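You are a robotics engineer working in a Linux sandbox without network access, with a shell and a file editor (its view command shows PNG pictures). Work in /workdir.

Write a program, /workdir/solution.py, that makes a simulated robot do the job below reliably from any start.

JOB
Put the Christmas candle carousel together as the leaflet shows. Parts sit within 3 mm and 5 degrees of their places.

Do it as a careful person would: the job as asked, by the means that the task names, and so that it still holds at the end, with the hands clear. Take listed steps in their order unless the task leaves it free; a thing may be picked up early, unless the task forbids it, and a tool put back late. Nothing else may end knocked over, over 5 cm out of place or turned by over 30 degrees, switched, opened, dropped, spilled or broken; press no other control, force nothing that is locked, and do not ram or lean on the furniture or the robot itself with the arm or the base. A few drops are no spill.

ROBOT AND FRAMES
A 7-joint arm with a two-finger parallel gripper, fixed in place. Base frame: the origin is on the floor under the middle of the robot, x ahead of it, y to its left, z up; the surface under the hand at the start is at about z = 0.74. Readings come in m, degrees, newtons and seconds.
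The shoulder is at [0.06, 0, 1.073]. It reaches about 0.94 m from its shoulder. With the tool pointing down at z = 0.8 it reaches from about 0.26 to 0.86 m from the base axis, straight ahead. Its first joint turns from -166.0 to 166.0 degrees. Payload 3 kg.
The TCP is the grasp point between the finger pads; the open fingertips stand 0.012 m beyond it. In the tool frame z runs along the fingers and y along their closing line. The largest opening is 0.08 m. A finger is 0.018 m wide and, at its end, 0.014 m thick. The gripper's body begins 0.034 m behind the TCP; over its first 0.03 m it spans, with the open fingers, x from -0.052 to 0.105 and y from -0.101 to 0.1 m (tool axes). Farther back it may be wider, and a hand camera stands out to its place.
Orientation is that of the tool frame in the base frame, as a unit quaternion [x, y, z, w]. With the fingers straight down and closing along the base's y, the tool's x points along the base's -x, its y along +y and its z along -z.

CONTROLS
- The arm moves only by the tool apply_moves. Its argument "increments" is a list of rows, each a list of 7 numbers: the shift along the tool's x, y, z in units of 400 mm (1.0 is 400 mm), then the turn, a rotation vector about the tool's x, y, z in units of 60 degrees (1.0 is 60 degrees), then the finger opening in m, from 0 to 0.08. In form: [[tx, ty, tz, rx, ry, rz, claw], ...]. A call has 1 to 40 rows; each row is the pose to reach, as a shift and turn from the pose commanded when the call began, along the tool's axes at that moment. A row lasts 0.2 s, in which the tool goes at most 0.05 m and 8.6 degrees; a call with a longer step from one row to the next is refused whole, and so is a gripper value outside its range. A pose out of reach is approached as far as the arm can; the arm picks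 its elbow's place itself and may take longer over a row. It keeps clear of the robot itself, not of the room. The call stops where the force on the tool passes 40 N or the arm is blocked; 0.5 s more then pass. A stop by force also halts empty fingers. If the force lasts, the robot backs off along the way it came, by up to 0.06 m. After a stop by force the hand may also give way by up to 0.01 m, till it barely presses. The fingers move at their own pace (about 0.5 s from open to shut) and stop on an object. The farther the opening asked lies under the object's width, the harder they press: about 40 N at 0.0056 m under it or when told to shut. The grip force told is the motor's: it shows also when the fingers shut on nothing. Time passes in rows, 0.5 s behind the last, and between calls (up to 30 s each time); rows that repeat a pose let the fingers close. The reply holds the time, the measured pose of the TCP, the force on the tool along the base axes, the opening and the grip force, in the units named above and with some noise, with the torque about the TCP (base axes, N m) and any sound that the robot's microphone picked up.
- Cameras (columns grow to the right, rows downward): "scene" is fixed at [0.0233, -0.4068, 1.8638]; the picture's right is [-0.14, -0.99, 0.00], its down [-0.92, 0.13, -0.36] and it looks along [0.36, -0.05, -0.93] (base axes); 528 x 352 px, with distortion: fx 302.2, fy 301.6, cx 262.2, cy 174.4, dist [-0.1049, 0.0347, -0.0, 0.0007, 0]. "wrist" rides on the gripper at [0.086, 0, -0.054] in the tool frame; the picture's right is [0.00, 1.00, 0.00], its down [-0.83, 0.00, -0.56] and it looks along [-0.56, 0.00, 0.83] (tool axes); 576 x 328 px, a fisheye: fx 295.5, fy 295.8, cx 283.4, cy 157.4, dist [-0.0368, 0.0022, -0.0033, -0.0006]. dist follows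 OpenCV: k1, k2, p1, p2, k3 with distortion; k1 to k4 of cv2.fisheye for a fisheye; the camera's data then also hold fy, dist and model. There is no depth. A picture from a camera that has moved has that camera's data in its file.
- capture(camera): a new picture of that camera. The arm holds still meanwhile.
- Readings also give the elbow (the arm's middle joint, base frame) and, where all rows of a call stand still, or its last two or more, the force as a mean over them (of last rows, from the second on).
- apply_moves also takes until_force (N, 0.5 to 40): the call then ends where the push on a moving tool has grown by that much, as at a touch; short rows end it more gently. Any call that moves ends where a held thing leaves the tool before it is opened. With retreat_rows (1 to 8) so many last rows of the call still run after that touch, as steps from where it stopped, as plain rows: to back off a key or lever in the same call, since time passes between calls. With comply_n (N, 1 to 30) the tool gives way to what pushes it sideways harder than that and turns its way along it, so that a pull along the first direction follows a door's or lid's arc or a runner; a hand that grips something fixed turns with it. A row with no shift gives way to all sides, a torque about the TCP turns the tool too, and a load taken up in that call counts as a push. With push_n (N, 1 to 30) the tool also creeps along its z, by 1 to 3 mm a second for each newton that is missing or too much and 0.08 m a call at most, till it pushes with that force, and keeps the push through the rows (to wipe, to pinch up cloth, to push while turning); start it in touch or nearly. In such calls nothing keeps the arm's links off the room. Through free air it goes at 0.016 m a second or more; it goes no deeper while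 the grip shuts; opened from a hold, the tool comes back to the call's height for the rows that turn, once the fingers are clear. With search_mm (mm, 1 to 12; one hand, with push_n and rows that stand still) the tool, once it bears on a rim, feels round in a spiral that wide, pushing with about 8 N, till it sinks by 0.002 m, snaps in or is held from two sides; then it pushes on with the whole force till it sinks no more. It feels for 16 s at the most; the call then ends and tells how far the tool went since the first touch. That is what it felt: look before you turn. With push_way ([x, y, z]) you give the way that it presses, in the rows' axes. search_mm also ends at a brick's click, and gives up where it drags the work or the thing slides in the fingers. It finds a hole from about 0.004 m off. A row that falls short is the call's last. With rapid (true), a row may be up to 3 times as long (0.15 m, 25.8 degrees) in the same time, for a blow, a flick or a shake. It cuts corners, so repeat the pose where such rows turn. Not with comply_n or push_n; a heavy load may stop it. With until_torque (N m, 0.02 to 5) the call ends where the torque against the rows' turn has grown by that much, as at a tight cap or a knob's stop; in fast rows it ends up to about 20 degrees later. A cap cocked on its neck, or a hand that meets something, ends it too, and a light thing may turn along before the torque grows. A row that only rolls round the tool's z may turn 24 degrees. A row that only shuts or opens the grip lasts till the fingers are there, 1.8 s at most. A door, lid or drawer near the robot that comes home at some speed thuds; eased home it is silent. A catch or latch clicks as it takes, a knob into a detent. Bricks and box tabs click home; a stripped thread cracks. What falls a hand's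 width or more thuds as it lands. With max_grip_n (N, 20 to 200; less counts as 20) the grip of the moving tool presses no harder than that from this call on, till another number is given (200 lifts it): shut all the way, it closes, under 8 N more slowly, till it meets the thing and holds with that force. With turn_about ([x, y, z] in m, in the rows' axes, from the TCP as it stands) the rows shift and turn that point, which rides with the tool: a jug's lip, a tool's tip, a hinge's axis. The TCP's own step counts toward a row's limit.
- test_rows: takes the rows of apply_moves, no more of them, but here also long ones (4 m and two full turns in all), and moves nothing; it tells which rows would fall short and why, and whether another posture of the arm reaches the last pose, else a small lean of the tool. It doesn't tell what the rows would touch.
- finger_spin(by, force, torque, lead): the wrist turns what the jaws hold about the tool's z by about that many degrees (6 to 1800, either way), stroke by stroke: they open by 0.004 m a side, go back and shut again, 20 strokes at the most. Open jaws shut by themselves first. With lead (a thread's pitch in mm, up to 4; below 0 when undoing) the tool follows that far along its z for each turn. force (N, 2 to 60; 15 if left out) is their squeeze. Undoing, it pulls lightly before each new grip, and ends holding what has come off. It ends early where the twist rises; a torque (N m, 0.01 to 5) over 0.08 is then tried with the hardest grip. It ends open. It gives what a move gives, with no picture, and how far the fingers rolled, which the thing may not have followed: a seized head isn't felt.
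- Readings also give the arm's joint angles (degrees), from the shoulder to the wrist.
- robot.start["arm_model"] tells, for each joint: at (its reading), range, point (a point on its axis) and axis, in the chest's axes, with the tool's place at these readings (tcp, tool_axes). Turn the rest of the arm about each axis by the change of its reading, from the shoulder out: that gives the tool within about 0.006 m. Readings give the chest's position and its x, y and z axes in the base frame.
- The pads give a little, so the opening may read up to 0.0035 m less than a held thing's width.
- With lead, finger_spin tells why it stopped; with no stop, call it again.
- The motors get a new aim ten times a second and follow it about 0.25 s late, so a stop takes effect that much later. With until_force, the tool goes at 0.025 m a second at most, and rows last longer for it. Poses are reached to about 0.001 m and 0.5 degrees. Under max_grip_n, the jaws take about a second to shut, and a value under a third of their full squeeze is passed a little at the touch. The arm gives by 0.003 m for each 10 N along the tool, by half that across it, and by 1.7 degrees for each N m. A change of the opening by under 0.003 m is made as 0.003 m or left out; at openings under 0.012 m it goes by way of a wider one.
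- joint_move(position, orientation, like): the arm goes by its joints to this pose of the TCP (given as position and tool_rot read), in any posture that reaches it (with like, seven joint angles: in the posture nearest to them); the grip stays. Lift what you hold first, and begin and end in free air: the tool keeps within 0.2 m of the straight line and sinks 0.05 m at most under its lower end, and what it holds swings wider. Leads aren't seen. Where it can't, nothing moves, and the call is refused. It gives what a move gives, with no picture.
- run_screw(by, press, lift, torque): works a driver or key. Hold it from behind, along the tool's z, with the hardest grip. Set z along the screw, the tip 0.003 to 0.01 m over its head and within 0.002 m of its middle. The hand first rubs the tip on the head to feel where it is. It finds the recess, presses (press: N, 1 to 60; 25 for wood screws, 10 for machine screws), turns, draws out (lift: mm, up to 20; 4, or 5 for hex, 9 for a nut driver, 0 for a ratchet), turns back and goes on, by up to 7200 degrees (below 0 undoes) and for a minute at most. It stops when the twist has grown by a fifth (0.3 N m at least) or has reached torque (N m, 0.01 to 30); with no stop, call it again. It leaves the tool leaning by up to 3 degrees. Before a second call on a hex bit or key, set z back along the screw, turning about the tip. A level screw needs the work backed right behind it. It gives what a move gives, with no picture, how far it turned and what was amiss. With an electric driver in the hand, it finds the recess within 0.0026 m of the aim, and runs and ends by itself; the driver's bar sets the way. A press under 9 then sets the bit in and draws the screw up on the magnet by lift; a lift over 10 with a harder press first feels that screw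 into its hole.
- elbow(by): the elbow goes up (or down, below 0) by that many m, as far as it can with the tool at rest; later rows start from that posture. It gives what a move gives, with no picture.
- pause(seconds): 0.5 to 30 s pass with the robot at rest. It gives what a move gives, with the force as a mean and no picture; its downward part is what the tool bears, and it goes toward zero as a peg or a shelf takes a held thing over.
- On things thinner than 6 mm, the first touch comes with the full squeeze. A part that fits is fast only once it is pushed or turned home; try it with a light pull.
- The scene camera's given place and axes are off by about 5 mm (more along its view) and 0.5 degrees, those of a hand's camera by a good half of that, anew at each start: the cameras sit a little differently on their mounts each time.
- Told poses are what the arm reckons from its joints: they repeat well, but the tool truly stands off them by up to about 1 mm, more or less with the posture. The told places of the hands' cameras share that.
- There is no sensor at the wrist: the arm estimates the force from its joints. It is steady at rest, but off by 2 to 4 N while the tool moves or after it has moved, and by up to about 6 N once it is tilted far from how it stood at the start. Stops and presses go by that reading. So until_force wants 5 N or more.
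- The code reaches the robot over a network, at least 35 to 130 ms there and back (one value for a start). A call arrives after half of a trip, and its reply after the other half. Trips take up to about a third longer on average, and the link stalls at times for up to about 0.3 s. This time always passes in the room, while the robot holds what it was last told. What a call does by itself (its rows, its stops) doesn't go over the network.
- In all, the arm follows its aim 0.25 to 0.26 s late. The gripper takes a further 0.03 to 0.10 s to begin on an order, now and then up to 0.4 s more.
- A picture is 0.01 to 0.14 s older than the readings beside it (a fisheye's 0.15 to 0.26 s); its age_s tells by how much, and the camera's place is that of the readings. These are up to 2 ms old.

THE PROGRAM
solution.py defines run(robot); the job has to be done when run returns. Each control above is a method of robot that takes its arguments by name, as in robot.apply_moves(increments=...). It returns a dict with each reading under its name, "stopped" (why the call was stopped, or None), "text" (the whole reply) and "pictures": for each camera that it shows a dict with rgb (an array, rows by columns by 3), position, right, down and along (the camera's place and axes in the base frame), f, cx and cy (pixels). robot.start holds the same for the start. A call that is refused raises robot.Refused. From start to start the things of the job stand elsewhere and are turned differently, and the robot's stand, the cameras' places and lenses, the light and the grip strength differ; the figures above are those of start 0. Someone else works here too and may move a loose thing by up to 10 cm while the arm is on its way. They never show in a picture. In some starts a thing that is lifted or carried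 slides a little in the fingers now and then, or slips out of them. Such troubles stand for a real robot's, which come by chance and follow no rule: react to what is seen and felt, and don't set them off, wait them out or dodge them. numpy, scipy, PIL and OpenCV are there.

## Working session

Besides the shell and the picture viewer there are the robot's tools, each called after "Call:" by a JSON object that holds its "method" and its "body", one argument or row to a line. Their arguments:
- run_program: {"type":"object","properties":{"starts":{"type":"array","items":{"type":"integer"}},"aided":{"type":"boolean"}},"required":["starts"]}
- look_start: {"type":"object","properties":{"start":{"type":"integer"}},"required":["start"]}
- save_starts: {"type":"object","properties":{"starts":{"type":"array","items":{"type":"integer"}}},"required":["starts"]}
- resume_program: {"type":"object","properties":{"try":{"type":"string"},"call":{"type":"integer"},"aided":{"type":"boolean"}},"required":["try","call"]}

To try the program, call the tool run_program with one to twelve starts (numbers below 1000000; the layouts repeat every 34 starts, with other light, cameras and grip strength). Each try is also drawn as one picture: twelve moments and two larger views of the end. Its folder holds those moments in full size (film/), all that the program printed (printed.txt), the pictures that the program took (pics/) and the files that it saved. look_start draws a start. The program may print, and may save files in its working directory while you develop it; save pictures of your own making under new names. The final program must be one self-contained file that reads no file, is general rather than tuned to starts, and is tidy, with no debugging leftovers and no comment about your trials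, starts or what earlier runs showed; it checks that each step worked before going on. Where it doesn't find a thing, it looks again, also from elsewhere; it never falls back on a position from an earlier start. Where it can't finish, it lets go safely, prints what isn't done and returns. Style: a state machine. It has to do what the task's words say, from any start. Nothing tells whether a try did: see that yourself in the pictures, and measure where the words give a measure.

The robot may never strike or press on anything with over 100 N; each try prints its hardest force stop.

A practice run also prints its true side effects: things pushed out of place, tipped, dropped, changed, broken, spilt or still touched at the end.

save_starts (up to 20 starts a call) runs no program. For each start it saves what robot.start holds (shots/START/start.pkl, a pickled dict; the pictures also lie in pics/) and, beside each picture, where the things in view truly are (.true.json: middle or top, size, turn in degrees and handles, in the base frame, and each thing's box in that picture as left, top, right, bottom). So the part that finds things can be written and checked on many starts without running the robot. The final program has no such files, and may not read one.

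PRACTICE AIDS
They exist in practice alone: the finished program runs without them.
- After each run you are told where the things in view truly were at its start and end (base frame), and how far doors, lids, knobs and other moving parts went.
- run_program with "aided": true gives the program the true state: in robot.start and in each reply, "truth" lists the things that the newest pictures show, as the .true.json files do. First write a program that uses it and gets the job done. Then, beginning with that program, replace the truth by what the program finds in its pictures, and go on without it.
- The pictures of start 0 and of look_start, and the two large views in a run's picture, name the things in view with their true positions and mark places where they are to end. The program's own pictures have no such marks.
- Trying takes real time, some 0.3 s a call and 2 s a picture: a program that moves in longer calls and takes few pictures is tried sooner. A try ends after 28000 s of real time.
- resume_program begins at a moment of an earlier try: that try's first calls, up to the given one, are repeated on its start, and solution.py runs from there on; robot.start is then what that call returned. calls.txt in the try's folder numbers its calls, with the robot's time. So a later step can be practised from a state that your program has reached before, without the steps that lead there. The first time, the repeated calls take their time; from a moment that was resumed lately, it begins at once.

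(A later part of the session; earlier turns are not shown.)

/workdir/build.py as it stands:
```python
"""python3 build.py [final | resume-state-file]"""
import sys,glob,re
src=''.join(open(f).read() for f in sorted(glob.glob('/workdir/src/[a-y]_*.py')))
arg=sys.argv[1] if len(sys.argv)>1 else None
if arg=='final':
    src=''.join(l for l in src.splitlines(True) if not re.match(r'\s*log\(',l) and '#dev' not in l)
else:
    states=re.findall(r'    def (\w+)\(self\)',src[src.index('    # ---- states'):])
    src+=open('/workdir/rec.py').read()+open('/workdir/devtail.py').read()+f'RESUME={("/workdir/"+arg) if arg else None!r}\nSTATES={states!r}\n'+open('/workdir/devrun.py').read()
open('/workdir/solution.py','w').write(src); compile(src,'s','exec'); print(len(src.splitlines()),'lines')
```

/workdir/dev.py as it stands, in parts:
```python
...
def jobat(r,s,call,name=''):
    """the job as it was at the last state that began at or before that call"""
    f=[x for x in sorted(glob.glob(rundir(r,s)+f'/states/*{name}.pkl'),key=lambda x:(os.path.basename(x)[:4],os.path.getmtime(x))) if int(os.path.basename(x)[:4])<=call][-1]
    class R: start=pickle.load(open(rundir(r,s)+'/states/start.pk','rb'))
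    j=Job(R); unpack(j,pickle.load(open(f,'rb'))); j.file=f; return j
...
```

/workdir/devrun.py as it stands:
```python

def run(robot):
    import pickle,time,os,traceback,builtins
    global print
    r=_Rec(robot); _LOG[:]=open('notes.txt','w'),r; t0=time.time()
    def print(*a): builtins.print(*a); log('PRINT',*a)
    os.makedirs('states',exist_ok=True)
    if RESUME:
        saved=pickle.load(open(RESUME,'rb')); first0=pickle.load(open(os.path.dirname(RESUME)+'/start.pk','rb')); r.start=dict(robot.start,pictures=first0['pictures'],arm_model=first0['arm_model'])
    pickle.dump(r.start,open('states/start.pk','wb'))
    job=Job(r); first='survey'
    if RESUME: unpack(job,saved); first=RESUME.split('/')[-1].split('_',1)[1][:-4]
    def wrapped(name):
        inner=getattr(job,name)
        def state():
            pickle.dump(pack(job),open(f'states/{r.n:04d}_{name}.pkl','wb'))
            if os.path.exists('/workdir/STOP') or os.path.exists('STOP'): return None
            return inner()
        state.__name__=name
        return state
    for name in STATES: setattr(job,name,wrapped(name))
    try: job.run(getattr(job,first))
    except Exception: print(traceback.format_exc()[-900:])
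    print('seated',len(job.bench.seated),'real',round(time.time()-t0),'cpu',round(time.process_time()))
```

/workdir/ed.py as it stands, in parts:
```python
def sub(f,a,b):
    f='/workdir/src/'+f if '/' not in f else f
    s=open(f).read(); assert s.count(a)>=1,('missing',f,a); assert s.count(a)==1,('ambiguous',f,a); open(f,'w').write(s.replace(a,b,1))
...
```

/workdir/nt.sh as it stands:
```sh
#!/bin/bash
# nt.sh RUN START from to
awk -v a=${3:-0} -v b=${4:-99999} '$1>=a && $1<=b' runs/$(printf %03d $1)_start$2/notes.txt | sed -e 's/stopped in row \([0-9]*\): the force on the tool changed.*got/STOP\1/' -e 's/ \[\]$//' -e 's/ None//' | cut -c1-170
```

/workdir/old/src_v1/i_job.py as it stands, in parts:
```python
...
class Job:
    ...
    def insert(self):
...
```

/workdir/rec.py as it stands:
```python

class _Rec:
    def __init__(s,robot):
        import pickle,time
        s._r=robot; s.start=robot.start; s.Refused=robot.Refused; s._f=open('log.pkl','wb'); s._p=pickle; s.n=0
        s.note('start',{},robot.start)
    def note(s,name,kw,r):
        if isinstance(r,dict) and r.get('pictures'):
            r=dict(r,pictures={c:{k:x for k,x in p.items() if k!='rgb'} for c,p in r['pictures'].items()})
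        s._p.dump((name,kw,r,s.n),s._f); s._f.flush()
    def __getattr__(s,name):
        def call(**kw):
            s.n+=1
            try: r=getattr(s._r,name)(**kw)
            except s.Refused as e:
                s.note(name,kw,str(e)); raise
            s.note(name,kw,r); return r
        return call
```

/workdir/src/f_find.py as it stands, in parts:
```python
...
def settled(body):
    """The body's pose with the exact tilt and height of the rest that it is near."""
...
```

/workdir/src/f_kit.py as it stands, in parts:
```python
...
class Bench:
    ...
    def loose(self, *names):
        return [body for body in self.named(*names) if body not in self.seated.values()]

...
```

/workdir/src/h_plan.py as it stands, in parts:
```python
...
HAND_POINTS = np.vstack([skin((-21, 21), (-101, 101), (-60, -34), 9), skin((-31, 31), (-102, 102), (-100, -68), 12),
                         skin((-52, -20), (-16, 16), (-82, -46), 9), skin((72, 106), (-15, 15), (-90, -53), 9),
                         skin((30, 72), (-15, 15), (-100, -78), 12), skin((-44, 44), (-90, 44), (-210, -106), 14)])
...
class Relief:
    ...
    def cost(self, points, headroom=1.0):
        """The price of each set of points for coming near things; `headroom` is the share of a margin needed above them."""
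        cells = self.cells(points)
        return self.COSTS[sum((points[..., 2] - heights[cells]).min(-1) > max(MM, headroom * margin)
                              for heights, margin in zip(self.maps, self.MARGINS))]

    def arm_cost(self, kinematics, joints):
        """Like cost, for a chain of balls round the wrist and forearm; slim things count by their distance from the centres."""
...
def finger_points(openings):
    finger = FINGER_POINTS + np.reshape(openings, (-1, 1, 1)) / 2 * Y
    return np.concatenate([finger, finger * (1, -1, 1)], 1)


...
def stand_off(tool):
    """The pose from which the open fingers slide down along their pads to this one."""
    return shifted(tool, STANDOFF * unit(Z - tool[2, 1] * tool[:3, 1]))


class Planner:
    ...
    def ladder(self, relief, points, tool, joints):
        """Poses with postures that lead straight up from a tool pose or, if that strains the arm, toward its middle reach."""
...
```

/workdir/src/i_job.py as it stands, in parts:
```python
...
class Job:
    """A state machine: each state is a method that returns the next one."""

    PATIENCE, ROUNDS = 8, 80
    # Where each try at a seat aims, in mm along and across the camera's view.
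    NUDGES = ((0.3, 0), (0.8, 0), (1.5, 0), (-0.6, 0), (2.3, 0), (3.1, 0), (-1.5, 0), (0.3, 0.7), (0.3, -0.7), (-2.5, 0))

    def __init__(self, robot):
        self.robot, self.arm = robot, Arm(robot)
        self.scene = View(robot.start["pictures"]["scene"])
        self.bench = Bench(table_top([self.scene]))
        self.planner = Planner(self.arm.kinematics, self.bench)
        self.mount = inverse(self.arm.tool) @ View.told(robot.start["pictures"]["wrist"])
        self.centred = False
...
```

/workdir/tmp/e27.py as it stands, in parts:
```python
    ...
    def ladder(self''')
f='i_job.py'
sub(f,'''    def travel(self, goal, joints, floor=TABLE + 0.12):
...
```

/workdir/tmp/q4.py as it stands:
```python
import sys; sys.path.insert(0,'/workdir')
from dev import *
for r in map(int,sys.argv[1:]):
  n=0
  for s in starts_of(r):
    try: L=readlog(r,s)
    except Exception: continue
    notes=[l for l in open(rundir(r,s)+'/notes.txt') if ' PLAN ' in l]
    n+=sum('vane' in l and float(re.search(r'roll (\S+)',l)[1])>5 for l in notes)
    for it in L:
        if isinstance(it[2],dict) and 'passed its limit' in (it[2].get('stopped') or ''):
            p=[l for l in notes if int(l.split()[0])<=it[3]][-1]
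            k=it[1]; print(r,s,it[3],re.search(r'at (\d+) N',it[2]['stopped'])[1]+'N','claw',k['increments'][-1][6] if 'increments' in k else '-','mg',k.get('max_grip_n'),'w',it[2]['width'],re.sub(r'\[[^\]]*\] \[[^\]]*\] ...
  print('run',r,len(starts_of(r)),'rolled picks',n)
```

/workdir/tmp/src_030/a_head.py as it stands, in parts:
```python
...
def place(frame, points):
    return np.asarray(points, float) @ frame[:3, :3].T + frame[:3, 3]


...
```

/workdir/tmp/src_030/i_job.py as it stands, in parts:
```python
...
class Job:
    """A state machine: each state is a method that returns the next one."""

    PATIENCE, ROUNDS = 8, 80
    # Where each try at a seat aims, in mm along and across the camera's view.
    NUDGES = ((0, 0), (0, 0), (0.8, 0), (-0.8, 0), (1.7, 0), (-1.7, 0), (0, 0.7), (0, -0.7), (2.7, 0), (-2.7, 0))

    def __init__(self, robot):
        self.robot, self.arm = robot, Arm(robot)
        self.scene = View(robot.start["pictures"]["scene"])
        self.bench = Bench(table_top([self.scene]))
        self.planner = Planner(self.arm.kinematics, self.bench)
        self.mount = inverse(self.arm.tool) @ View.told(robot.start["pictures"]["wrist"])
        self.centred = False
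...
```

```bash
cd /workdir && python3 - <<'E'
from ed import *
sub('i_job.py','NUDGES = ((0, 0), (0, 0), (0.8, 0), (-0.8, 0), (1.7, 0), (-1.7, 0), (0, 0.7), (0, -0.7), (2.7, 0), (-2.7, 0))','NUDGES = ((0.3, 0), (0.8, 0), (1.5, 0), (-0.6, 0), (2.3, 0), (3.1, 0), (-1.5, 0), (0.3, 0.7), (0.3, -0.7), (-2.5, 0))')
E
python3 - <<'E'
import sys; sys.path.insert(0,'/workdir')
from dev import *
j=jobat(30,31,730,'approach'); P=j.planner; p=j.plan
print(j.arm.joints,p.pick_joints.round(),j.arm.aim[:3,3])
relief, points = P.relief(), np.vstack([HAND_POINTS, finger_points(0.08)[0], finger_points(0.02)[0]])
end=(stand_off(settled(p.part)@p.grip.before),p.pick_joints)
for st in ((j.arm.aim,j.arm.joints),end):
    L=P.ladder(relief,points,*st); print([(round(t[2,3],2),float(relief.cost(place(t,points),2)),float(relief.arm_cost(P.kinematics,[q])[0])) for t,q in L])
for b in j.bench.loose('vane'): print(b.centre)
print(end[0][:3,3],end[0][:3,2])
E
```

```text
[ 38.5   3.4   8.7 113.9  -0.6  74.6   0.1] [ -17.   18.   33.  162.  -77.  -13. -123.] [0.4163 0.3837 1.0596]
[(np.float64(1.06), 0.0, 0.0), (np.float64(1.1), 0.0, 0.0), (np.float64(1.14), 0.0, 0.0), (np.float64(1.18), 0.0, 0.0)]
[(np.float64(0.82), 0.0, 0.0)]
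[0.2767 0.249  0.7468]
[0.1724 0.4026 0.7552]
[0.6083 0.3205 0.7542]
[0.3107 0.2404 0.8197] [-0.0005  0.3858 -0.9226]
```

```bash
cd /workdir && python3 tmp/q4.py 30 | cut -c1-260; ./nt.sh 30 119 380 800 | grep "PRINT\|DROP\|SEATED\|UNSEAT\|INSEAT\|ROTOR\|GONE\|PLAN\|grasp\|WAYOUT" | cut -c1-100 | grep -A30 -m1 "DROP vane" | head -34
```

```text
30 119 693 40N claw 0.0 mg 20 w 0.0115 PLAN vane [0.098 0.448 0.748] 2.57 seat [22.00 0.00 13.80] lean -0.00 roll 19.32 
30 119 780 42N claw 0.0 mg 20 w 0.0115 PLAN vane [0.550 0.204 0.747] 2.48 seat [22.00 0.00 13.80] lean -0.00 roll 19.32 
run 30 8 rolled picks 55
586 DROP vane [0.508 0.391 0.954] r 0.04
588 PRINT align: dropped
589 PRINT recover: the vane has left the fingers
599 PLAN vane [0.347 0.596 0.762] 0.04 seat [22.00 0.00 13.80] lean -0.00 roll 0.00 [64 35 1 104 2 4
609 grasp 11.30 [0.81 0.11 0.13] [-0.04 0.23 -0.09] [0.29 -0.73 4.32]
626 SEATED vane pokes 0 -58.44
626 PLAN vane [0.228 0.481 0.747] 1.48 seat [22.00 0.00 13.80] lean -0.00 roll 19.32 [79 27 -2 120 -
637 grasp 11.50 [0.092 -0.260 0.845] [-0.16 -0.14 -0.02] [0.73 -0.35 3.97]
655 SEATED vane pokes 0 -58.44
655 PLAN vane [0.552 0.082 0.746] 1.78 seat [22.00 0.00 13.80] lean -0.00 roll 19.32 [22 23 -5 127 -
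665 grasp 11.30 [-0.52 -0.23 1.77] [0.04 -0.00 -0.18] [-0.39 -1.61 6.62]
683 SEATED vane pokes 0 -58.44
683 PLAN vane [0.098 0.448 0.748] 2.57 seat [22.00 0.00 13.80] lean -0.00 roll 19.32 [96 11 -9 150 -
693 grasp 11.50 [-0.03 0.96 1.47] [-0.17 0.08 0.16] [1.10 -0.20 3.97]
711 SEATED vane pokes 0 -58.44
711 PLAN vane [0.224 0.809 0.765] 6.13 TABLE [22.00 0.00 14.80] lean -21.98 roll 10.00 [66 69 13 52 
716 PRINT approach: the vane is not where it was
726 PLAN vane [0.724 0.354 0.773] 13.34 TABLE [82.00 -12.00 6.60] lean 0.00 roll 0.00 [11 55 9 68 23
732 PRINT approach: the vane is not where it was
742 PLAN vane [0.216 0.833 0.748] 3.11 seat [22.00 0.00 15.80] lean -9.99 roll 14.43 [69 69 12 57 14
752 grasp 11.50 [-0.61 -0.09 0.27] [0.18 -0.02 -0.21] [3.42 1.63 1.25]
758 DROP vane [0.497 0.324 1.036] r 0.04
760 PRINT carry: dropped
761 PRINT recover: the vane has left the fingers
769 GONE vane [0.506 0.453 0.746]
769 PLAN vane [0.550 0.204 0.747] 2.48 seat [22.00 0.00 13.80] lean -0.00 roll 19.32 [-6 25 21 142 -
780 grasp 11.50 [0.20 2.07 0.93] [0.16 0.20 0.33] [-2.23 0.18 6.60]
798 SEATED vane pokes 0 -58.44
798 PRINT choose: there is no way to handle the vane
```

```bash
cd /workdir && rm -rf tmp/src_031 && cp -r src tmp/src_031 && python3 build.py && tail -3 solution.py | cut -c1-100
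```

```text
2169 lines
    try: job.run(getattr(job,first))
    except Exception: print(traceback.format_exc()[-900:])
    print('seated',len(job.bench.seated),'real',round(time.time()-t0),'cpu',round(time.process_time(
```

Call:
{"method": "run_program", "body": {
  "starts": [136,137,138,140,143,145,148,157,159,160,162,163]
}}

```text
start 136: the program ran to its end; ended at 1188 s after 663 calls; force stops 0; side effects: none; picture: runs/031_start136/film.png
truly, at the start (base frame, m): carousel base middle [0.402, -0.488, 0.777], turned 25.0 degrees; carousel turntable middle [0.094, -0.784, 0.814], turned -127.0 degrees; snowman figure middle [0.095, -0.615, 0.766], turned 5.0 degrees; carol singer figure middle [0.263, -0.793, 0.769], turned 83.0 degrees; carol singer figure middle [0.202, -0.527, 0.769], turned -59.0 degrees; carousel post middle [0.296, -0.635, 0.805], turned -138.0 degrees; small candle middle [0.258, -0.593, 0.782], turned -138.0 degrees; carousel post middle [0.259, -0.668, 0.805], turned -138.0 degrees; small candle middle [0.221, -0.627, 0.782], turned -138.0 degrees; carousel post middle [0.222, -0.702, 0.805], turned -138.0 degrees; small candle middle [0.184, -0.66, 0.782], turned -138.0 degrees; carousel post middle [0.185, -0.735, 0.805], turned -138.0 degrees; small candle middle [0.147, -0.694, 0.782], turned -138.0 degrees; carousel cross middle [0.541, -0.11, 0.745], turned 21.0 degrees; fan hub middle [0.438, -0.213, 0.751], turned -120.0 degrees; fan vane middle [0.73, -0.041, 0.747], turned -85.0 degrees
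truly, at the end (base frame, m): carousel base middle [0.402, -0.488, 0.777], turned 25.0 degrees; carousel turntable middle [0.402, -0.488, 0.836], turned 159.0 degrees; snowman figure middle [0.373, -0.493, 0.794], turned 0.0 degrees; carol singer figure middle [0.421, -0.512, 0.797], turned -65.0 degrees; carol singer figure middle [0.413, -0.46, 0.797], turned -173.0 degrees; carousel post middle [0.344, -0.467, 0.817], turned 67.0 degrees; small candle middle [0.478, -0.453, 0.794], turned -47.0 degrees; carousel post middle [0.423, -0.43, 0.817], turned -3.0 degrees; small candle middle [0.367, -0.413, 0.794], turned 88.0 degrees; carousel post middle [0.381, -0.547, 0.817], turned -121.0 degrees; small candle middle [0.327, -0.523, 0.794], turned 174.0 degrees; carousel post middle [0.46, -0.509, 0.817], turned -88.0 degrees; small candle middle [0.437, -0.563, 0.794], turned -105.0 degrees; carousel cross middle [0.402, -0.489, 0.868], turned 25.0 degrees; fan hub middle [0.402, -0.488, 0.908], turned -170.0 degrees; fan vane middle [0.443, -0.538, 0.919], turned -50.0 degrees
seated 20 real 1655 cpu 171

start 137: the program ran to its end; ended at 1271 s after 757 calls; force stops 0; side effects: none; picture: runs/031_start137/film.png
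truly, at the start (base frame, m): carousel base middle [0.351, 0.281, 0.777], turned -46.0 degrees; carousel turntable middle [0.725, 0.03, 0.814], turned -8.0 degrees; snowman figure middle [0.763, 0.206, 0.766], turned -141.0 degrees; carol singer figure middle [0.536, 0.111, 0.769], turned 160.0 degrees; carol singer figure middle [0.483, 0.131, 0.769], turned 127.0 degrees; carousel post middle [0.605, 0.291, 0.805], turned -50.0 degrees; small candle middle [0.562, 0.254, 0.782], turned -50.0 degrees; carousel post middle [0.637, 0.252, 0.805], turned -50.0 degrees; small candle middle [0.594, 0.216, 0.782], turned -50.0 degrees; carousel post middle [0.669, 0.214, 0.805], turned -50.0 degrees; small candle middle [0.626, 0.178, 0.782], turned -50.0 degrees; carousel post middle [0.702, 0.176, 0.805], turned -50.0 degrees; small candle middle [0.659, 0.14, 0.782], turned -50.0 degrees; carousel cross middle [0.062, 0.609, 0.745], turned -149.0 degrees; fan hub middle [0.242, 0.5, 0.751], turned -40.0 degrees; fan vane middle [0.097, 0.47, 0.747], turned -159.0 degrees
truly, at the end (base frame, m): carousel base middle [0.373, 0.303, 0.777], turned -46.0 degrees; carousel turntable middle [0.373, 0.303, 0.836], turned -89.0 degrees; snowman figure middle [0.387, 0.329, 0.794], turned -27.0 degrees; carol singer figure middle [0.388, 0.278, 0.797], turned 71.0 degrees; carousel post middle [0.311, 0.304, 0.817], turned -31.0 degrees; small candle middle [0.314, 0.245, 0.794], turned -31.0 degrees; small candle middle [0.315, 0.363, 0.794], turned 87.0 degrees; carousel post middle [0.372, 0.241, 0.817], turned -106.0 degrees; small candle middle [0.432, 0.361, 0.794], turned 9.0 degrees; carousel post middle [0.374, 0.365, 0.817], turned 16.0 degrees; carousel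 cross middle [0.373, 0.304, 0.868], turned 135.0 degrees; fan hub middle [0.373, 0.303, 0.908], turned -73.0 degrees; fan vane middle [0.354, 0.366, 0.919], turned 107.0 degrees; fan vane middle [0.328, 0.256, 0.919], turned -133.0 degrees; fan vane middle [0.31, 0.318, 0.919], turned 167.0 degrees; fan vane middle [0.392, 0.241, 0.919], turned -73.0 degrees
carry: stopped in row 4: the held thing left the tool; the commanded pose is now the measured one
recover: the cross has left the fingers
pick: the cross has left the fingers
seated 20 real 1763 cpu 192

start 138: the program ran to its end; ended at 1341 s after 778 calls; force stops 0; side effects: none; picture: runs/031_start138/film.png
truly, at the start (base frame, m): carousel base middle [0.38, 0.381, 0.777], turned -47.0 degrees; carousel turntable middle [0.674, 0.265, 0.814], turned 132.0 degrees; snowman figure middle [0.314, 0.239, 0.766], turned -88.0 degrees; carol singer figure middle [0.489, 0.047, 0.769], turned -159.0 degrees; carol singer figure middle [0.645, 0.119, 0.769], turned 148.0 degrees; carousel post middle [0.496, 0.28, 0.805], turned -35.0 degrees; small candle middle [0.463, 0.235, 0.782], turned -35.0 degrees; carousel post middle [0.537, 0.252, 0.805], turned -35.0 degrees; small candle middle [0.504, 0.206, 0.782], turned -35.0 degrees; carousel post middle [0.577, 0.223, 0.805], turned -35.0 degrees; small candle middle [0.545, 0.177, 0.782], turned -35.0 degrees; carousel post middle [0.618, 0.194, 0.805], turned -35.0 degrees; small candle middle [0.586, 0.148, 0.782], turned -35.0 degrees; carousel cross middle [0.162, 0.452, 0.745], turned 148.0 degrees; fan hub middle [0.383, 0.621, 0.751], turned -97.0 degrees; fan vane middle [0.118, 0.713, 0.758], turned 156.0 degrees
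truly, at the end (base frame, m): carousel base middle [0.38, 0.381, 0.777], turned -47.0 degrees; carousel turntable middle [0.38, 0.381, 0.836], turned -93.0 degrees; snowman figure middle [0.397, 0.406, 0.794], turned 5.0 degrees; carol singer figure middle [0.394, 0.355, 0.797], turned 176.0 degrees; carousel post middle [0.378, 0.319, 0.817], turned -60.0 degrees; small candle middle [0.32, 0.325, 0.794], turned -157.0 degrees; carousel post middle [0.318, 0.383, 0.817], turned -178.0 degrees; small candle middle [0.324, 0.442, 0.794], turned 78.0 degrees; small candle middle [0.437, 0.321, 0.794], turned -91.0 degrees; carousel post middle [0.383, 0.443, 0.817], turned 28.0 degrees; small candle middle [0.441, 0.438, 0.794], turned -2.0 degrees; carousel cross middle [0.381, 0.382, 0.868], turned 133.0 degrees; fan hub middle [0.38, 0.381, 0.908], turned -122.0 degrees; fan vane middle [0.445, 0.379, 0.919], turned -2.0 degrees; fan vane middle [0.411, 0.323, 0.919], turned -62.0 degrees; fan vane middle [0.346, 0.326, 0.919], turned -122.0 degrees
approach: the turntable is not where it was
carry: the held thing left the tool; the commanded pose is now the measured one
recover: the vane has left the fingers
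seated 20 real 1871 cpu 213

start 140: the program ran to its end; ended at 1461 s after 846 calls; force stops 0; side effects: none; picture: runs/031_start140/film.png
truly, at the start (base frame, m): carousel base middle [0.53, 0.446, 0.777], turned -137.0 degrees; carousel turntable middle [0.555, 0.212, 0.814], turned -46.0 degrees; snowman figure middle [0.749, 0.098, 0.766], turned -143.0 degrees; carol singer figure middle [0.642, 0.141, 0.769], turned 40.0 degrees; carol singer figure middle [0.815, 0.19, 0.769], turned 25.0 degrees; carousel post middle [0.738, 0.423, 0.805], turned -56.0 degrees; small candle middle [0.692, 0.392, 0.782], turned -56.0 degrees; carousel post middle [0.766, 0.382, 0.805], turned -56.0 degrees; small candle middle [0.719, 0.351, 0.782], turned -56.0 degrees; carousel post middle [0.794, 0.34, 0.805], turned -56.0 degrees; small candle middle [0.747, 0.309, 0.782], turned -56.0 degrees; carousel post middle [0.821, 0.298, 0.805], turned -56.0 degrees; small candle middle [0.774, 0.267, 0.782], turned -56.0 degrees; carousel cross middle [0.195, 0.651, 0.745], turned -49.0 degrees; fan hub middle [0.335, 0.551, 0.751], turned -169.0 degrees; fan vane middle [0.222, 0.47, 0.747], turned -70.0 degrees
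truly, at the end (base frame, m): carousel base middle [0.53, 0.446, 0.777], turned -137.0 degrees; carousel turntable middle [0.53, 0.445, 0.836], turned 105.0 degrees; snowman figure middle [0.522, 0.416, 0.794], turned 166.0 degrees; small candle middle [0.587, 0.386, 0.794], turned -94.0 degrees; carousel post middle [0.532, 0.508, 0.817], turned -144.0 degrees; small candle middle [0.59, 0.502, 0.794], turned 1.0 degrees; carousel post middle [0.528, 0.384, 0.817], turned 95.0 degrees; small candle middle [0.474, 0.506, 0.794], turned -122.0 degrees; carousel post middle [0.468, 0.448, 0.817], turned -104.0 degrees; small candle middle [0.469, 0.389, 0.794], turned -29.0 degrees; carousel cross middle [0.53, 0.446, 0.868], turned -137.0 degrees; fan hub middle [0.53, 0.446, 0.908], turned 166.0 degrees; fan vane middle [0.593, 0.43, 0.919], turned -14.0 degrees; fan vane middle [0.548, 0.383, 0.919], turned -74.0 degrees; fan vane middle [0.467, 0.462, 0.919], turned 166.0 degrees; fan vane middle [0.576, 0.492, 0.919], turned 46.0 degrees
align: the candle is slipping out
pick: stopped in row 5: the held thing left the tool; the commanded pose is now the measured one
recover: the candle has left the fingers
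seated 20 real 1969 cpu 207

start 143: the program ran to its end; ended at 1482 s after 833 calls; force stops 0; side effects: none; picture: runs/031_start143/film.png
truly, at the start (base frame, m): carousel base middle [0.605, 0.376, 0.777], turned -39.0 degrees; carousel turntable middle [0.527, 0.179, 0.814], turned -30.0 degrees; snowman figure middle [0.876, 0.015, 0.766], turned -147.0 degrees; carol singer figure middle [0.716, 0.072, 0.769], turned 87.0 degrees; carol singer figure middle [0.866, 0.266, 0.769], turned 54.0 degrees; carousel post middle [0.745, 0.262, 0.805], turned -53.0 degrees; small candle middle [0.701, 0.228, 0.782], turned -53.0 degrees; carousel post middle [0.775, 0.222, 0.805], turned -53.0 degrees; small candle middle [0.731, 0.188, 0.782], turned -53.0 degrees; carousel post middle [0.806, 0.182, 0.805], turned -53.0 degrees; small candle middle [0.761, 0.148, 0.782], turned -53.0 degrees; carousel post middle [0.836, 0.142, 0.805], turned -53.0 degrees; small candle middle [0.791, 0.108, 0.782], turned -53.0 degrees; carousel cross middle [0.257, 0.529, 0.745], turned 37.0 degrees; fan hub middle [0.414, 0.452, 0.751], turned -46.0 degrees; fan vane middle [0.331, 0.727, 0.762], turned 45.0 degrees
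truly, at the end (base frame, m): carousel base middle [0.604, 0.376, 0.777], turned -39.0 degrees; carousel turntable middle [0.604, 0.376, 0.836], turned 49.0 degrees; snowman figure middle [0.61, 0.406, 0.794], turned 55.0 degrees; carol singer figure middle [0.627, 0.357, 0.797], turned -136.0 degrees; carol singer figure middle [0.576, 0.366, 0.797], turned 88.0 degrees; carousel post middle [0.612, 0.314, 0.817], turned -94.0 degrees; small candle middle [0.553, 0.312, 0.794], turned -169.0 degrees; carousel post middle [0.543, 0.37, 0.817], turned -39.0 degrees; small candle middle [0.54, 0.428, 0.794], turned 96.0 degrees; carousel post middle [0.666, 0.383, 0.817], turned -58.0 degrees; carousel post middle [0.598, 0.438, 0.817], turned 35.0 degrees; small candle middle [0.67, 0.325, 0.794], turned -60.0 degrees; carousel cross middle [0.605, 0.376, 0.868], turned -39.0 degrees; fan hub middle [0.605, 0.376, 0.908], turned -71.0 degrees; fan vane middle [0.647, 0.426, 0.919], turned 49.0 degrees; fan vane middle [0.583, 0.438, 0.919], turned 109.0 degrees
align: the singer is slipping out
align: the candle is slipping out
carry: stopped in row 4: the held thing left the tool; the commanded pose is now the measured one
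recover: the vane has left the fingers
approach: the pose is out of reach
seated 20 real 1953 cpu 196

start 145: the program ran to its end; ended at 1579 s after 935 calls; force stops 0; side effects: none; picture: runs/031_start145/film.png
truly, at the start (base frame, m): carousel base middle [0.324, -0.463, 0.777], turned -54.0 degrees; carousel turntable middle [0.117, -0.346, 0.814], turned 64.0 degrees; snowman figure middle [0.041, -0.51, 0.766], turned -23.0 degrees; carol singer figure middle [0.225, -0.631, 0.769], turned 177.0 degrees; carol singer figure middle [0.185, -0.676, 0.769], turned 169.0 degrees; carousel post middle [0.164, -0.585, 0.805], turned -142.0 degrees; small candle middle [0.13, -0.541, 0.782], turned -142.0 degrees; carousel post middle [0.124, -0.616, 0.805], turned -142.0 degrees; small candle middle [0.09, -0.572, 0.782], turned -142.0 degrees; carousel post middle [0.085, -0.646, 0.805], turned -142.0 degrees; small candle middle [0.051, -0.602, 0.782], turned -142.0 degrees; carousel post middle [0.045, -0.677, 0.805], turned -142.0 degrees; small candle middle [0.011, -0.633, 0.782], turned -142.0 degrees; carousel cross middle [0.413, -0.056, 0.745], turned 43.0 degrees; fan hub middle [0.332, -0.125, 0.751], turned -29.0 degrees; fan vane middle [0.573, 0.01, 0.747], turned 106.0 degrees
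truly, at the end (base frame, m): carousel base middle [0.325, -0.463, 0.777], turned -54.0 degrees; carousel turntable middle [0.325, -0.463, 0.836], turned -85.0 degrees; snowman figure middle [0.295, -0.466, 0.794], turned -9.0 degrees; carol singer figure middle [0.337, -0.436, 0.797], turned -30.0 degrees; carousel post middle [0.334, -0.401, 0.817], turned -11.0 degrees; small candle middle [0.392, -0.413, 0.794], turned -32.0 degrees; carousel post middle [0.264, -0.454, 0.817], turned -87.0 degrees; small candle middle [0.276, -0.396, 0.794], turned 88.0 degrees; carousel post middle [0.386, -0.472, 0.817], turned -8.0 degrees; small candle middle [0.258, -0.512, 0.794], turned -170.0 degrees; small candle middle [0.374, -0.529, 0.794], turned -90.0 degrees; carousel cross middle [0.325, -0.463, 0.868], turned -54.0 degrees; fan hub middle [0.325, -0.463, 0.908], turned -62.0 degrees; fan vane middle [0.295, -0.405, 0.919], turned 118.0 degrees; fan vane middle [0.355, -0.521, 0.919], turned -62.0 degrees; fan vane middle [0.39, -0.466, 0.919], turned -2.0 degrees
align: the post is slipping out
pick: stopped in row 5: the held thing left the tool; the commanded pose is now the measured one
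recover: the vane has left the fingers
seated 20 real 2139 cpu 212

start 148: the program ran to its end; ended at 1257 s after 724 calls; force stops 0; side effects: none; picture: runs/031_start148/film.png
truly, at the start (base frame, m): carousel base middle [0.557, 0.332, 0.777], turned 50.0 degrees; carousel turntable middle [0.662, 0.08, 0.814], turned -37.0 degrees; snowman figure middle [0.545, 0.083, 0.766], turned 21.0 degrees; carol singer figure middle [0.646, -0.031, 0.769], turned 130.0 degrees; carol singer figure middle [0.873, 0.359, 0.769], turned 139.0 degrees; carousel post middle [0.747, 0.206, 0.805], turned -40.0 degrees; small candle middle [0.711, 0.164, 0.782], turned -40.0 degrees; carousel post middle [0.785, 0.174, 0.805], turned -40.0 degrees; small candle middle [0.749, 0.131, 0.782], turned -40.0 degrees; carousel post middle [0.823, 0.141, 0.805], turned -40.0 degrees; small candle middle [0.787, 0.099, 0.782], turned -40.0 degrees; carousel post middle [0.861, 0.109, 0.805], turned -40.0 degrees; small candle middle [0.825, 0.066, 0.782], turned -40.0 degrees; carousel cross middle [0.229, 0.515, 0.745], turned -44.0 degrees; fan hub middle [0.386, 0.409, 0.751], turned -23.0 degrees; fan vane middle [0.126, 0.644, 0.747], turned -119.0 degrees
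truly, at the end (base frame, m): carousel base middle [0.557, 0.332, 0.777], turned 50.0 degrees; carousel turntable middle [0.557, 0.332, 0.836], turned -94.0 degrees; carol singer figure middle [0.57, 0.305, 0.797], turned 70.0 degrees; carol singer figure middle [0.573, 0.357, 0.797], turned -16.0 degrees; carousel post middle [0.563, 0.271, 0.817], turned -81.0 degrees; small candle middle [0.504, 0.269, 0.794], turned -170.0 degrees; carousel post middle [0.619, 0.338, 0.817], turned -21.0 degrees; small candle middle [0.494, 0.386, 0.794], turned 99.0 degrees; carousel post middle [0.552, 0.394, 0.817], turned 28.0 degrees; small candle middle [0.61, 0.396, 0.794], turned 23.0 degrees; carousel post middle [0.495, 0.327, 0.817], turned -69.0 degrees; small candle middle [0.621, 0.279, 0.794], turned 121.0 degrees; carousel cross middle [0.558, 0.333, 0.868], turned -130.0 degrees; fan hub middle [0.557, 0.332, 0.908], turned -18.0 degrees; fan vane middle [0.508, 0.289, 0.919], turned -138.0 degrees; fan vane middle [0.57, 0.268, 0.919], turned -78.0 degrees
approach: it found no way there; nothing moved
carry: the arm finds no clear way
seated 20 real 1727 cpu 181

start 157: the program ran to its end; ended at 1270 s after 735 calls; force stops 0; side effects: none; picture: runs/031_start157/film.png
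truly, at the start (base frame, m): carousel base middle [0.414, 0.343, 0.777], turned -45.0 degrees; carousel turntable middle [0.452, 0.117, 0.814], turned 71.0 degrees; snowman figure middle [0.557, 0.042, 0.766], turned 25.0 degrees; carol singer figure middle [0.694, 0.015, 0.769], turned -35.0 degrees; carol singer figure middle [0.733, 0.384, 0.769], turned 95.0 degrees; carousel post middle [0.552, 0.243, 0.805], turned -41.0 degrees; small candle middle [0.515, 0.201, 0.782], turned -41.0 degrees; carousel post middle [0.589, 0.21, 0.805], turned -41.0 degrees; small candle middle [0.552, 0.168, 0.782], turned -41.0 degrees; carousel post middle [0.627, 0.177, 0.805], turned -41.0 degrees; small candle middle [0.59, 0.135, 0.782], turned -41.0 degrees; carousel post middle [0.664, 0.144, 0.805], turned -41.0 degrees; small candle middle [0.627, 0.102, 0.782], turned -41.0 degrees; carousel cross middle [0.078, 0.547, 0.745], turned -27.0 degrees; fan hub middle [0.251, 0.286, 0.751], turned -129.0 degrees; fan vane middle [0.154, 0.692, 0.762], turned 45.0 degrees
truly, at the end (base frame, m): carousel base middle [0.414, 0.343, 0.777], turned -45.0 degrees; carousel turntable middle [0.414, 0.343, 0.836], turned -90.0 degrees; snowman figure middle [0.429, 0.317, 0.794], turned 74.0 degrees; carol singer figure middle [0.428, 0.369, 0.797], turned -137.0 degrees; carousel post middle [0.414, 0.281, 0.817], turned -125.0 degrees; small candle middle [0.355, 0.284, 0.794], turned 5.0 degrees; small candle middle [0.355, 0.402, 0.794], turned 92.0 degrees; carousel post middle [0.414, 0.405, 0.817], turned 16.0 degrees; small candle middle [0.472, 0.285, 0.794], turned -89.0 degrees; carousel cross middle [0.414, 0.343, 0.868], turned -135.0 degrees; fan hub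 middle [0.414, 0.343, 0.908], turned -132.0 degrees; fan vane middle [0.35, 0.357, 0.919], turned 168.0 degrees; fan vane middle [0.369, 0.295, 0.919], turned -132.0 degrees; fan vane middle [0.458, 0.391, 0.919], turned 48.0 degrees; fan vane middle [0.477, 0.329, 0.919], turned -12.0 degrees; fan vane middle [0.433, 0.281, 0.919], turned -72.0 degrees
seated 20 real 1746 cpu 186

start 159: the program ran to its end; ended at 1113 s after 648 calls; force stops 0; side effects: none; picture: runs/031_start159/film.png
truly, at the start (base frame, m): carousel base middle [0.449, 0.307, 0.777], turned -45.0 degrees; carousel turntable middle [0.362, 0.145, 0.814], turned 145.0 degrees; snowman figure middle [0.752, 0.299, 0.766], turned 72.0 degrees; carol singer figure middle [0.462, 0.127, 0.769], turned 131.0 degrees; carol singer figure middle [0.7, -0.075, 0.769], turned 18.0 degrees; carousel post middle [0.633, 0.268, 0.805], turned -42.0 degrees; small candle middle [0.595, 0.226, 0.782], turned -42.0 degrees; carousel post middle [0.67, 0.234, 0.805], turned -42.0 degrees; small candle middle [0.633, 0.193, 0.782], turned -42.0 degrees; carousel post middle [0.707, 0.201, 0.805], turned -42.0 degrees; small candle middle [0.67, 0.159, 0.782], turned -42.0 degrees; carousel post middle [0.745, 0.168, 0.805], turned -42.0 degrees; small candle middle [0.707, 0.126, 0.782], turned -42.0 degrees; carousel cross middle [0.039, 0.511, 0.745], turned -63.0 degrees; fan hub middle [0.172, 0.455, 0.751], turned -101.0 degrees; fan vane middle [0.194, 0.65, 0.762], turned 45.0 degrees
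truly, at the end (base frame, m): carousel base middle [0.449, 0.308, 0.777], turned -45.0 degrees; carousel turntable middle [0.449, 0.308, 0.836], turned 30.0 degrees; snowman figure middle [0.464, 0.334, 0.794], turned 6.0 degrees; carol singer figure middle [0.464, 0.282, 0.797], turned 44.0 degrees; carol singer figure middle [0.42, 0.307, 0.797], turned -133.0 degrees; carousel post middle [0.387, 0.308, 0.817], turned 76.0 degrees; small candle middle [0.391, 0.249, 0.794], turned 174.0 degrees; carousel post middle [0.449, 0.245, 0.817], turned -102.0 degrees; small candle middle [0.39, 0.366, 0.794], turned -90.0 degrees; carousel post middle [0.449, 0.37, 0.817], turned 22.0 degrees; carousel post middle [0.511, 0.308, 0.817], turned -3.0 degrees; carousel cross middle [0.45, 0.308, 0.868], turned -135.0 degrees; fan hub middle [0.449, 0.308, 0.908], turned -133.0 degrees; fan vane middle [0.43, 0.37, 0.919], turned 107.0 degrees; fan vane middle [0.494, 0.356, 0.919], turned 47.0 degrees; fan vane middle [0.386, 0.322, 0.919], turned 167.0 degrees
approach: the hub is not where it was
seated 20 real 1597 cpu 177

start 160: the program ran to its end; ended at 797 s after 436 calls; force stops 0; side effects: none; picture: runs/031_start160/film.png
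truly, at the start (base frame, m): carousel base middle [0.639, 0.321, 0.777], turned -49.0 degrees; carousel turntable middle [0.609, 0.009, 0.814], turned 55.0 degrees; snowman figure middle [0.774, -0.179, 0.766], turned -95.0 degrees; carol singer figure middle [0.88, 0.142, 0.769], turned -64.0 degrees; carol singer figure middle [0.907, -0.002, 0.769], turned -179.0 degrees; carousel post middle [0.698, 0.154, 0.805], turned -45.0 degrees; small candle middle [0.658, 0.114, 0.782], turned -45.0 degrees; carousel post middle [0.733, 0.119, 0.805], turned -45.0 degrees; small candle middle [0.693, 0.079, 0.782], turned -45.0 degrees; carousel post middle [0.768, 0.083, 0.805], turned -45.0 degrees; small candle middle [0.729, 0.044, 0.782], turned -45.0 degrees; carousel post middle [0.804, 0.048, 0.805], turned -45.0 degrees; small candle middle [0.764, 0.009, 0.782], turned -45.0 degrees; carousel cross middle [0.148, 0.513, 0.745], turned 177.0 degrees; fan hub middle [0.312, 0.351, 0.751], turned 45.0 degrees; fan vane middle [0.196, 0.664, 0.747], turned 134.0 degrees
truly, at the end (base frame, m): carousel base middle [0.639, 0.321, 0.777], turned -49.0 degrees; carousel turntable middle [0.639, 0.321, 0.836], turned -63.0 degrees; snowman figure middle [0.612, 0.307, 0.794], turned -138.0 degrees; carol singer figure middle [0.64, 0.351, 0.797], turned -118.0 degrees; carol singer figure middle [0.521, 0.233, 0.749], turned 173.0 degrees; carousel post middle [0.698, 0.154, 0.805], turned -45.0 degrees; small candle middle [0.575, 0.035, 0.776], turned 154.0 degrees; carousel post middle [0.733, 0.119, 0.805], turned -45.0 degrees; small candle middle [0.693, 0.079, 0.782], turned -45.0 degrees; carousel post middle [0.768, 0.084, 0.805], turned -45.0 degrees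; small candle middle [0.729, 0.044, 0.782], turned -45.0 degrees; carousel post middle [0.804, 0.048, 0.805], turned -45.0 degrees; small candle middle [0.764, 0.009, 0.782], turned -45.0 degrees; carousel cross middle [0.148, 0.513, 0.745], turned 177.0 degrees; fan hub middle [0.312, 0.351, 0.751], turned 45.0 degrees; fan vane middle [0.196, 0.664, 0.747], turned 134.0 degrees
carry: the held thing left the tool; the commanded pose is now the measured one
recover: the singer has left the fingers
pick: the fingers missed the singer
pick: stopped in row 3: the held thing left the tool; the commanded pose is now the measured one
recover: the singer has left the fingers
pick: the fingers missed the singer
pick: stopped in row 4: the held thing left the tool; the commanded pose is now the measured one
recover: the singer has left the fingers
pick: the fingers missed the singer
Not done: 1 x singer or snowman on the turntable
Not done: 4 x post on the base
Not done: 1 x cross on the base
Not done: 4 x candle on the base
Not done: 1 x hub on the turntable
Not done: 6 x vane on the hub
seated 3 real 1109 cpu 201

start 162: the program ran to its end; ended at 1282 s after 744 calls; force stops 0; side effects: none; picture: runs/031_start162/film.png
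truly, at the start (base frame, m): carousel base middle [0.523, 0.319, 0.777], turned -44.0 degrees; carousel turntable middle [0.585, 0.087, 0.814], turned 149.0 degrees; snowman figure middle [0.624, -0.055, 0.766], turned 119.0 degrees; carol singer figure middle [0.847, 0.172, 0.769], turned 128.0 degrees; carol singer figure middle [0.475, 0.062, 0.769], turned -98.0 degrees; carousel post middle [0.682, 0.236, 0.805], turned -44.0 degrees; small candle middle [0.643, 0.195, 0.782], turned -44.0 degrees; carousel post middle [0.718, 0.201, 0.805], turned -44.0 degrees; small candle middle [0.679, 0.161, 0.782], turned -44.0 degrees; carousel post middle [0.754, 0.166, 0.805], turned -44.0 degrees; small candle middle [0.715, 0.126, 0.782], turned -44.0 degrees; carousel post middle [0.79, 0.131, 0.805], turned -44.0 degrees; small candle middle [0.751, 0.091, 0.782], turned -44.0 degrees; carousel cross middle [0.059, 0.522, 0.745], turned 147.0 degrees; fan hub middle [0.266, 0.329, 0.751], turned 176.0 degrees; fan vane middle [0.339, 0.628, 0.747], turned -23.0 degrees
truly, at the end (base frame, m): carousel base middle [0.523, 0.319, 0.777], turned -44.0 degrees; carousel turntable middle [0.523, 0.319, 0.836], turned 16.0 degrees; snowman figure middle [0.531, 0.29, 0.794], turned 46.0 degrees; carol singer figure middle [0.544, 0.34, 0.797], turned -8.0 degrees; carousel post middle [0.461, 0.318, 0.817], turned 89.0 degrees; small candle middle [0.464, 0.376, 0.794], turned 86.0 degrees; carousel post middle [0.525, 0.257, 0.817], turned -103.0 degrees; small candle middle [0.466, 0.259, 0.794], turned -168.0 degrees; carousel post middle [0.586, 0.32, 0.817], turned -3.0 degrees; carousel post middle [0.522, 0.381, 0.817], turned 30.0 degrees; small candle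 middle [0.581, 0.379, 0.794], turned 10.0 degrees; carousel cross middle [0.524, 0.319, 0.868], turned 46.0 degrees; fan hub middle [0.523, 0.319, 0.908], turned 165.0 degrees; fan vane middle [0.46, 0.336, 0.919], turned 165.0 degrees; fan vane middle [0.477, 0.273, 0.919], turned -135.0 degrees; fan vane middle [0.507, 0.382, 0.919], turned 105.0 degrees
seated 20 real 1785 cpu 215

start 163: the program ran to its end; ended at 1263 s after 747 calls; force stops 0; side effects: none; picture: runs/031_start163/film.png
truly, at the start (base frame, m): carousel base middle [0.419, 0.332, 0.777], turned -48.0 degrees; carousel turntable middle [0.473, 0.119, 0.814], turned -105.0 degrees; snowman figure middle [0.419, 0.04, 0.766], turned -139.0 degrees; carol singer figure middle [0.7, 0.284, 0.769], turned -93.0 degrees; carol singer figure middle [0.598, -0.094, 0.769], turned 80.0 degrees; carousel post middle [0.62, 0.245, 0.805], turned -55.0 degrees; small candle middle [0.574, 0.213, 0.782], turned -55.0 degrees; carousel post middle [0.648, 0.205, 0.805], turned -55.0 degrees; small candle middle [0.603, 0.172, 0.782], turned -55.0 degrees; carousel post middle [0.677, 0.164, 0.805], turned -55.0 degrees; small candle middle [0.631, 0.131, 0.782], turned -55.0 degrees; carousel post middle [0.706, 0.123, 0.805], turned -55.0 degrees; small candle middle [0.66, 0.091, 0.782], turned -55.0 degrees; carousel cross middle [0.026, 0.552, 0.745], turned 144.0 degrees; fan hub middle [0.523, 0.474, 0.751], turned 51.0 degrees; fan vane middle [0.198, 0.799, 0.747], turned 19.0 degrees
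truly, at the end (base frame, m): carousel base middle [0.419, 0.332, 0.777], turned -48.0 degrees; carousel turntable middle [0.419, 0.332, 0.836], turned 147.0 degrees; snowman figure middle [0.433, 0.306, 0.794], turned 135.0 degrees; carol singer figure middle [0.435, 0.358, 0.797], turned -154.0 degrees; carousel post middle [0.416, 0.27, 0.817], turned -140.0 degrees; small candle middle [0.357, 0.276, 0.794], turned -33.0 degrees; carousel post middle [0.357, 0.336, 0.817], turned -179.0 degrees; small candle middle [0.363, 0.394, 0.794], turned 90.0 degrees; carousel post middle [0.422, 0.394, 0.817], turned 27.0 degrees; small candle middle [0.48, 0.388, 0.794], turned 0.0 degrees; carousel cross middle [0.419, 0.332, 0.868], turned 42.0 degrees; fan hub middle [0.419, 0.332, 0.908], turned -18.0 degrees; fan vane middle [0.432, 0.269, 0.919], turned -78.0 degrees; fan vane middle [0.37, 0.289, 0.919], turned -138.0 degrees; fan vane middle [0.467, 0.376, 0.919], turned 42.0 degrees; fan vane middle [0.405, 0.396, 0.919], turned 102.0 degrees
seated 20 real 1768 cpu 177
```

```bash
cd /workdir && ./nt.sh 31 160 | grep "PRINT [a-z]\|SEATED\|GONE\|PLAN\|grasp\|locate singer\|found" | sed 's/array//g' | cut -c1-108 | grep -A52 -m1 "singer has left"; echo; ./nt.sh 31 148 | grep "PRINT [a-z]\|PLAN\|route" | grep -B2 -A1 "PRINT [ac]" | cut -c1-165;  ./nt.sh 31 143 | grep "PRINT [a-z]\|PLAN\|route" | grep -B1 -A1 "out of reach" | cut -c1-165
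```

```text
181 PRINT recover: the singer has left the fingers
189 PLAN candle [0.658 0.114 0.782] 9.33 TABLE [0.00 0.00 55.00] lean -14.98 roll 0.00 [15 24 -4 125 -8 17 -
199 grasp 13.80 [0.44 0.10 0.02] [-0.20 -0.07 -0.12] [0.65 0.46 1.68]
219 found [(([0.57452583, 0.03404179, 0.776     ]), ([-0., -0., -3.]))]
219 PLAN singer [0.549 0.152 0.750] 8.77 TABLE [-9.00 0.00 46.00] lean -64.88 roll 0.00 [-4 26 13 125 34 46 
224 locate singer [-0.72 2.28 -1.75] [2.81 2.41 0.47] 0.72
228 locate singer [1.11 -1.92 1.12] [-0.97 -0.20 0.20] 0.65
230 grasp 0.00 [0.08 -0.59 -0.05] [0.11 0.06 0.02] [0.56 -0.73 -0.20]
230 PRINT pick: the fingers missed the singer
241 locate singer [-1.29 0.21 -2.15] [-1.69 -2.98 3.58] 0.18
241 GONE singer [0.549 0.152 0.749]
267 PLAN singer [0.539 0.172 0.750] 28.29 TABLE [-9.00 0.00 46.00] lean 54.92 roll 0.00 [-7 28 15 124 44 51 
273 locate singer [-0.03 0.80 -1.06] [1.32 0.17 0.95] 0.78
277 locate singer [-0.056 0.265 0.737] [0.29 0.22 0.18] 0.70
278 grasp 15.60 [0.05 0.20 0.05] [0.12 0.16 -0.21] [-0.07 -0.77 -1.63]
279 PRINT pick: stopped in row 3: the held thing left the tool; the commanded pose is now the measured one
280 PRINT recover: the singer has left the fingers
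290 PLAN vane [0.455 0.177 0.747] 9.67 TABLE [22.00 0.00 13.80] lean 9.99 roll 14.43 [32 22 -2 129 -6 53 74]
300 grasp 11.50 [-0.02 0.12 0.05] [-0.17 0.06 0.26] [-1.80 0.56 -1.20]
319 found [(([0.3763989 , 0.23455972, 0.74883212]), ([-38.,  10., -62.]))]
319 PLAN singer [0.517 0.198 0.750] 9.16 TABLE [-9.00 0.00 46.00] lean -64.88 roll 0.00 [-3 22 19 135 50 33 
325 locate singer [-0.65 2.50 -1.34] [2.82 2.02 0.68] 0.73
329 locate singer [0.48 -1.44 0.72] [-0.70 0.32 0.35] 0.65
331 grasp 0.10 [0.05 -0.18 -0.26] [0.09 0.11 0.23] [0.990 -0.560 1.050]
331 PRINT pick: the fingers missed the singer
341 locate singer [-6.77 7.95 26.41] [-2.01 -4.14 2.15] 0.22
341 GONE singer [0.517 0.199 0.749]
366 PLAN singer [0.515 0.221 0.750] 8.90 TABLE [-9.00 0.00 46.00] lean 44.94 roll 0.00 [-10 27 21 131 66 47 
372 locate singer [-0.32 0.95 -0.47] [2.34 0.25 0.20] 0.80
376 locate singer [0.29 -0.08 -0.02] [-1.07 -0.14 0.15] 0.69
377 grasp 15.60 [0.05 0.53 -0.09] [0.08 0.03 -0.09] [1.35 -0.76 -0.96]
378 PRINT pick: stopped in row 4: the held thing left the tool; the commanded pose is now the measured one
379 PRINT recover: the singer has left the fingers
391 PLAN singer [0.522 0.210 0.750] 9.72 TABLE [-9.00 0.00 46.00] lean -64.88 roll 0.00 [-2 22 21 136 58 27 
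396 locate singer [0.06 1.33 -0.65] [2.82 2.54 0.84] 0.71
400 locate singer [-0.04 -0.14 -0.02] [0.03 -3.05 -0.44] 0.63
401 grasp 0.00 [0.14 0.19 -0.32] [0.02 0.17 0.05] [1.86 -0.36 1.03]
401 PRINT pick: the fingers missed the singer
411 locate singer [-7.86 7.24 26.17] [-11.57 0.39 -3.14] 0.33
411 GONE singer [0.522 0.211 0.749]
436 PRINT seated 3 real 1109 cpu 201

650 PLAN vane [0.388 0.281 0.747] 4.34 seat [22.00 0.00 13.80] lean -9.99 roll 19.32 [104 27 -43 160 44 -14 -111] [28 20 2 102 7 64 43]
651 route 0.62 4
658 PRINT approach: it found no way there; nothing moved
671 PLAN vane [0.388 0.281 0.747] 4.46 seat [22.00 0.00 13.80] lean -0.00 roll 19.32 [85 18 -39 164 11 -16 -96] [31 17 -0 108 -1 55 49]
672 route 0.62 4
688 PRINT carry: the arm finds no clear way
703 PLAN vane [0.347 0.321 1.117] 1.32 seat [21.61 -0.69 14.01] lean 0.47 roll 19.59 [31 16 -0 108 -1 55 51]
751 PLAN vane [0.296 0.831 0.749] 5.64 seat [22.00 0.00 15.80] lean 9.99 roll 19.32 [75 65 -3 59 -4 38 -81] [33 24 3 98 11 56 -79]
759 PRINT approach: the pose is out of reach
769 PLAN vane [0.295 0.835 0.746] 6.05 TABLE [13.83 -6.22 19.93] lean 5.09 roll 0.00 [76 64 -5 64 -8 19 -165] [63 28 -1 114 -4 58 -26]
```

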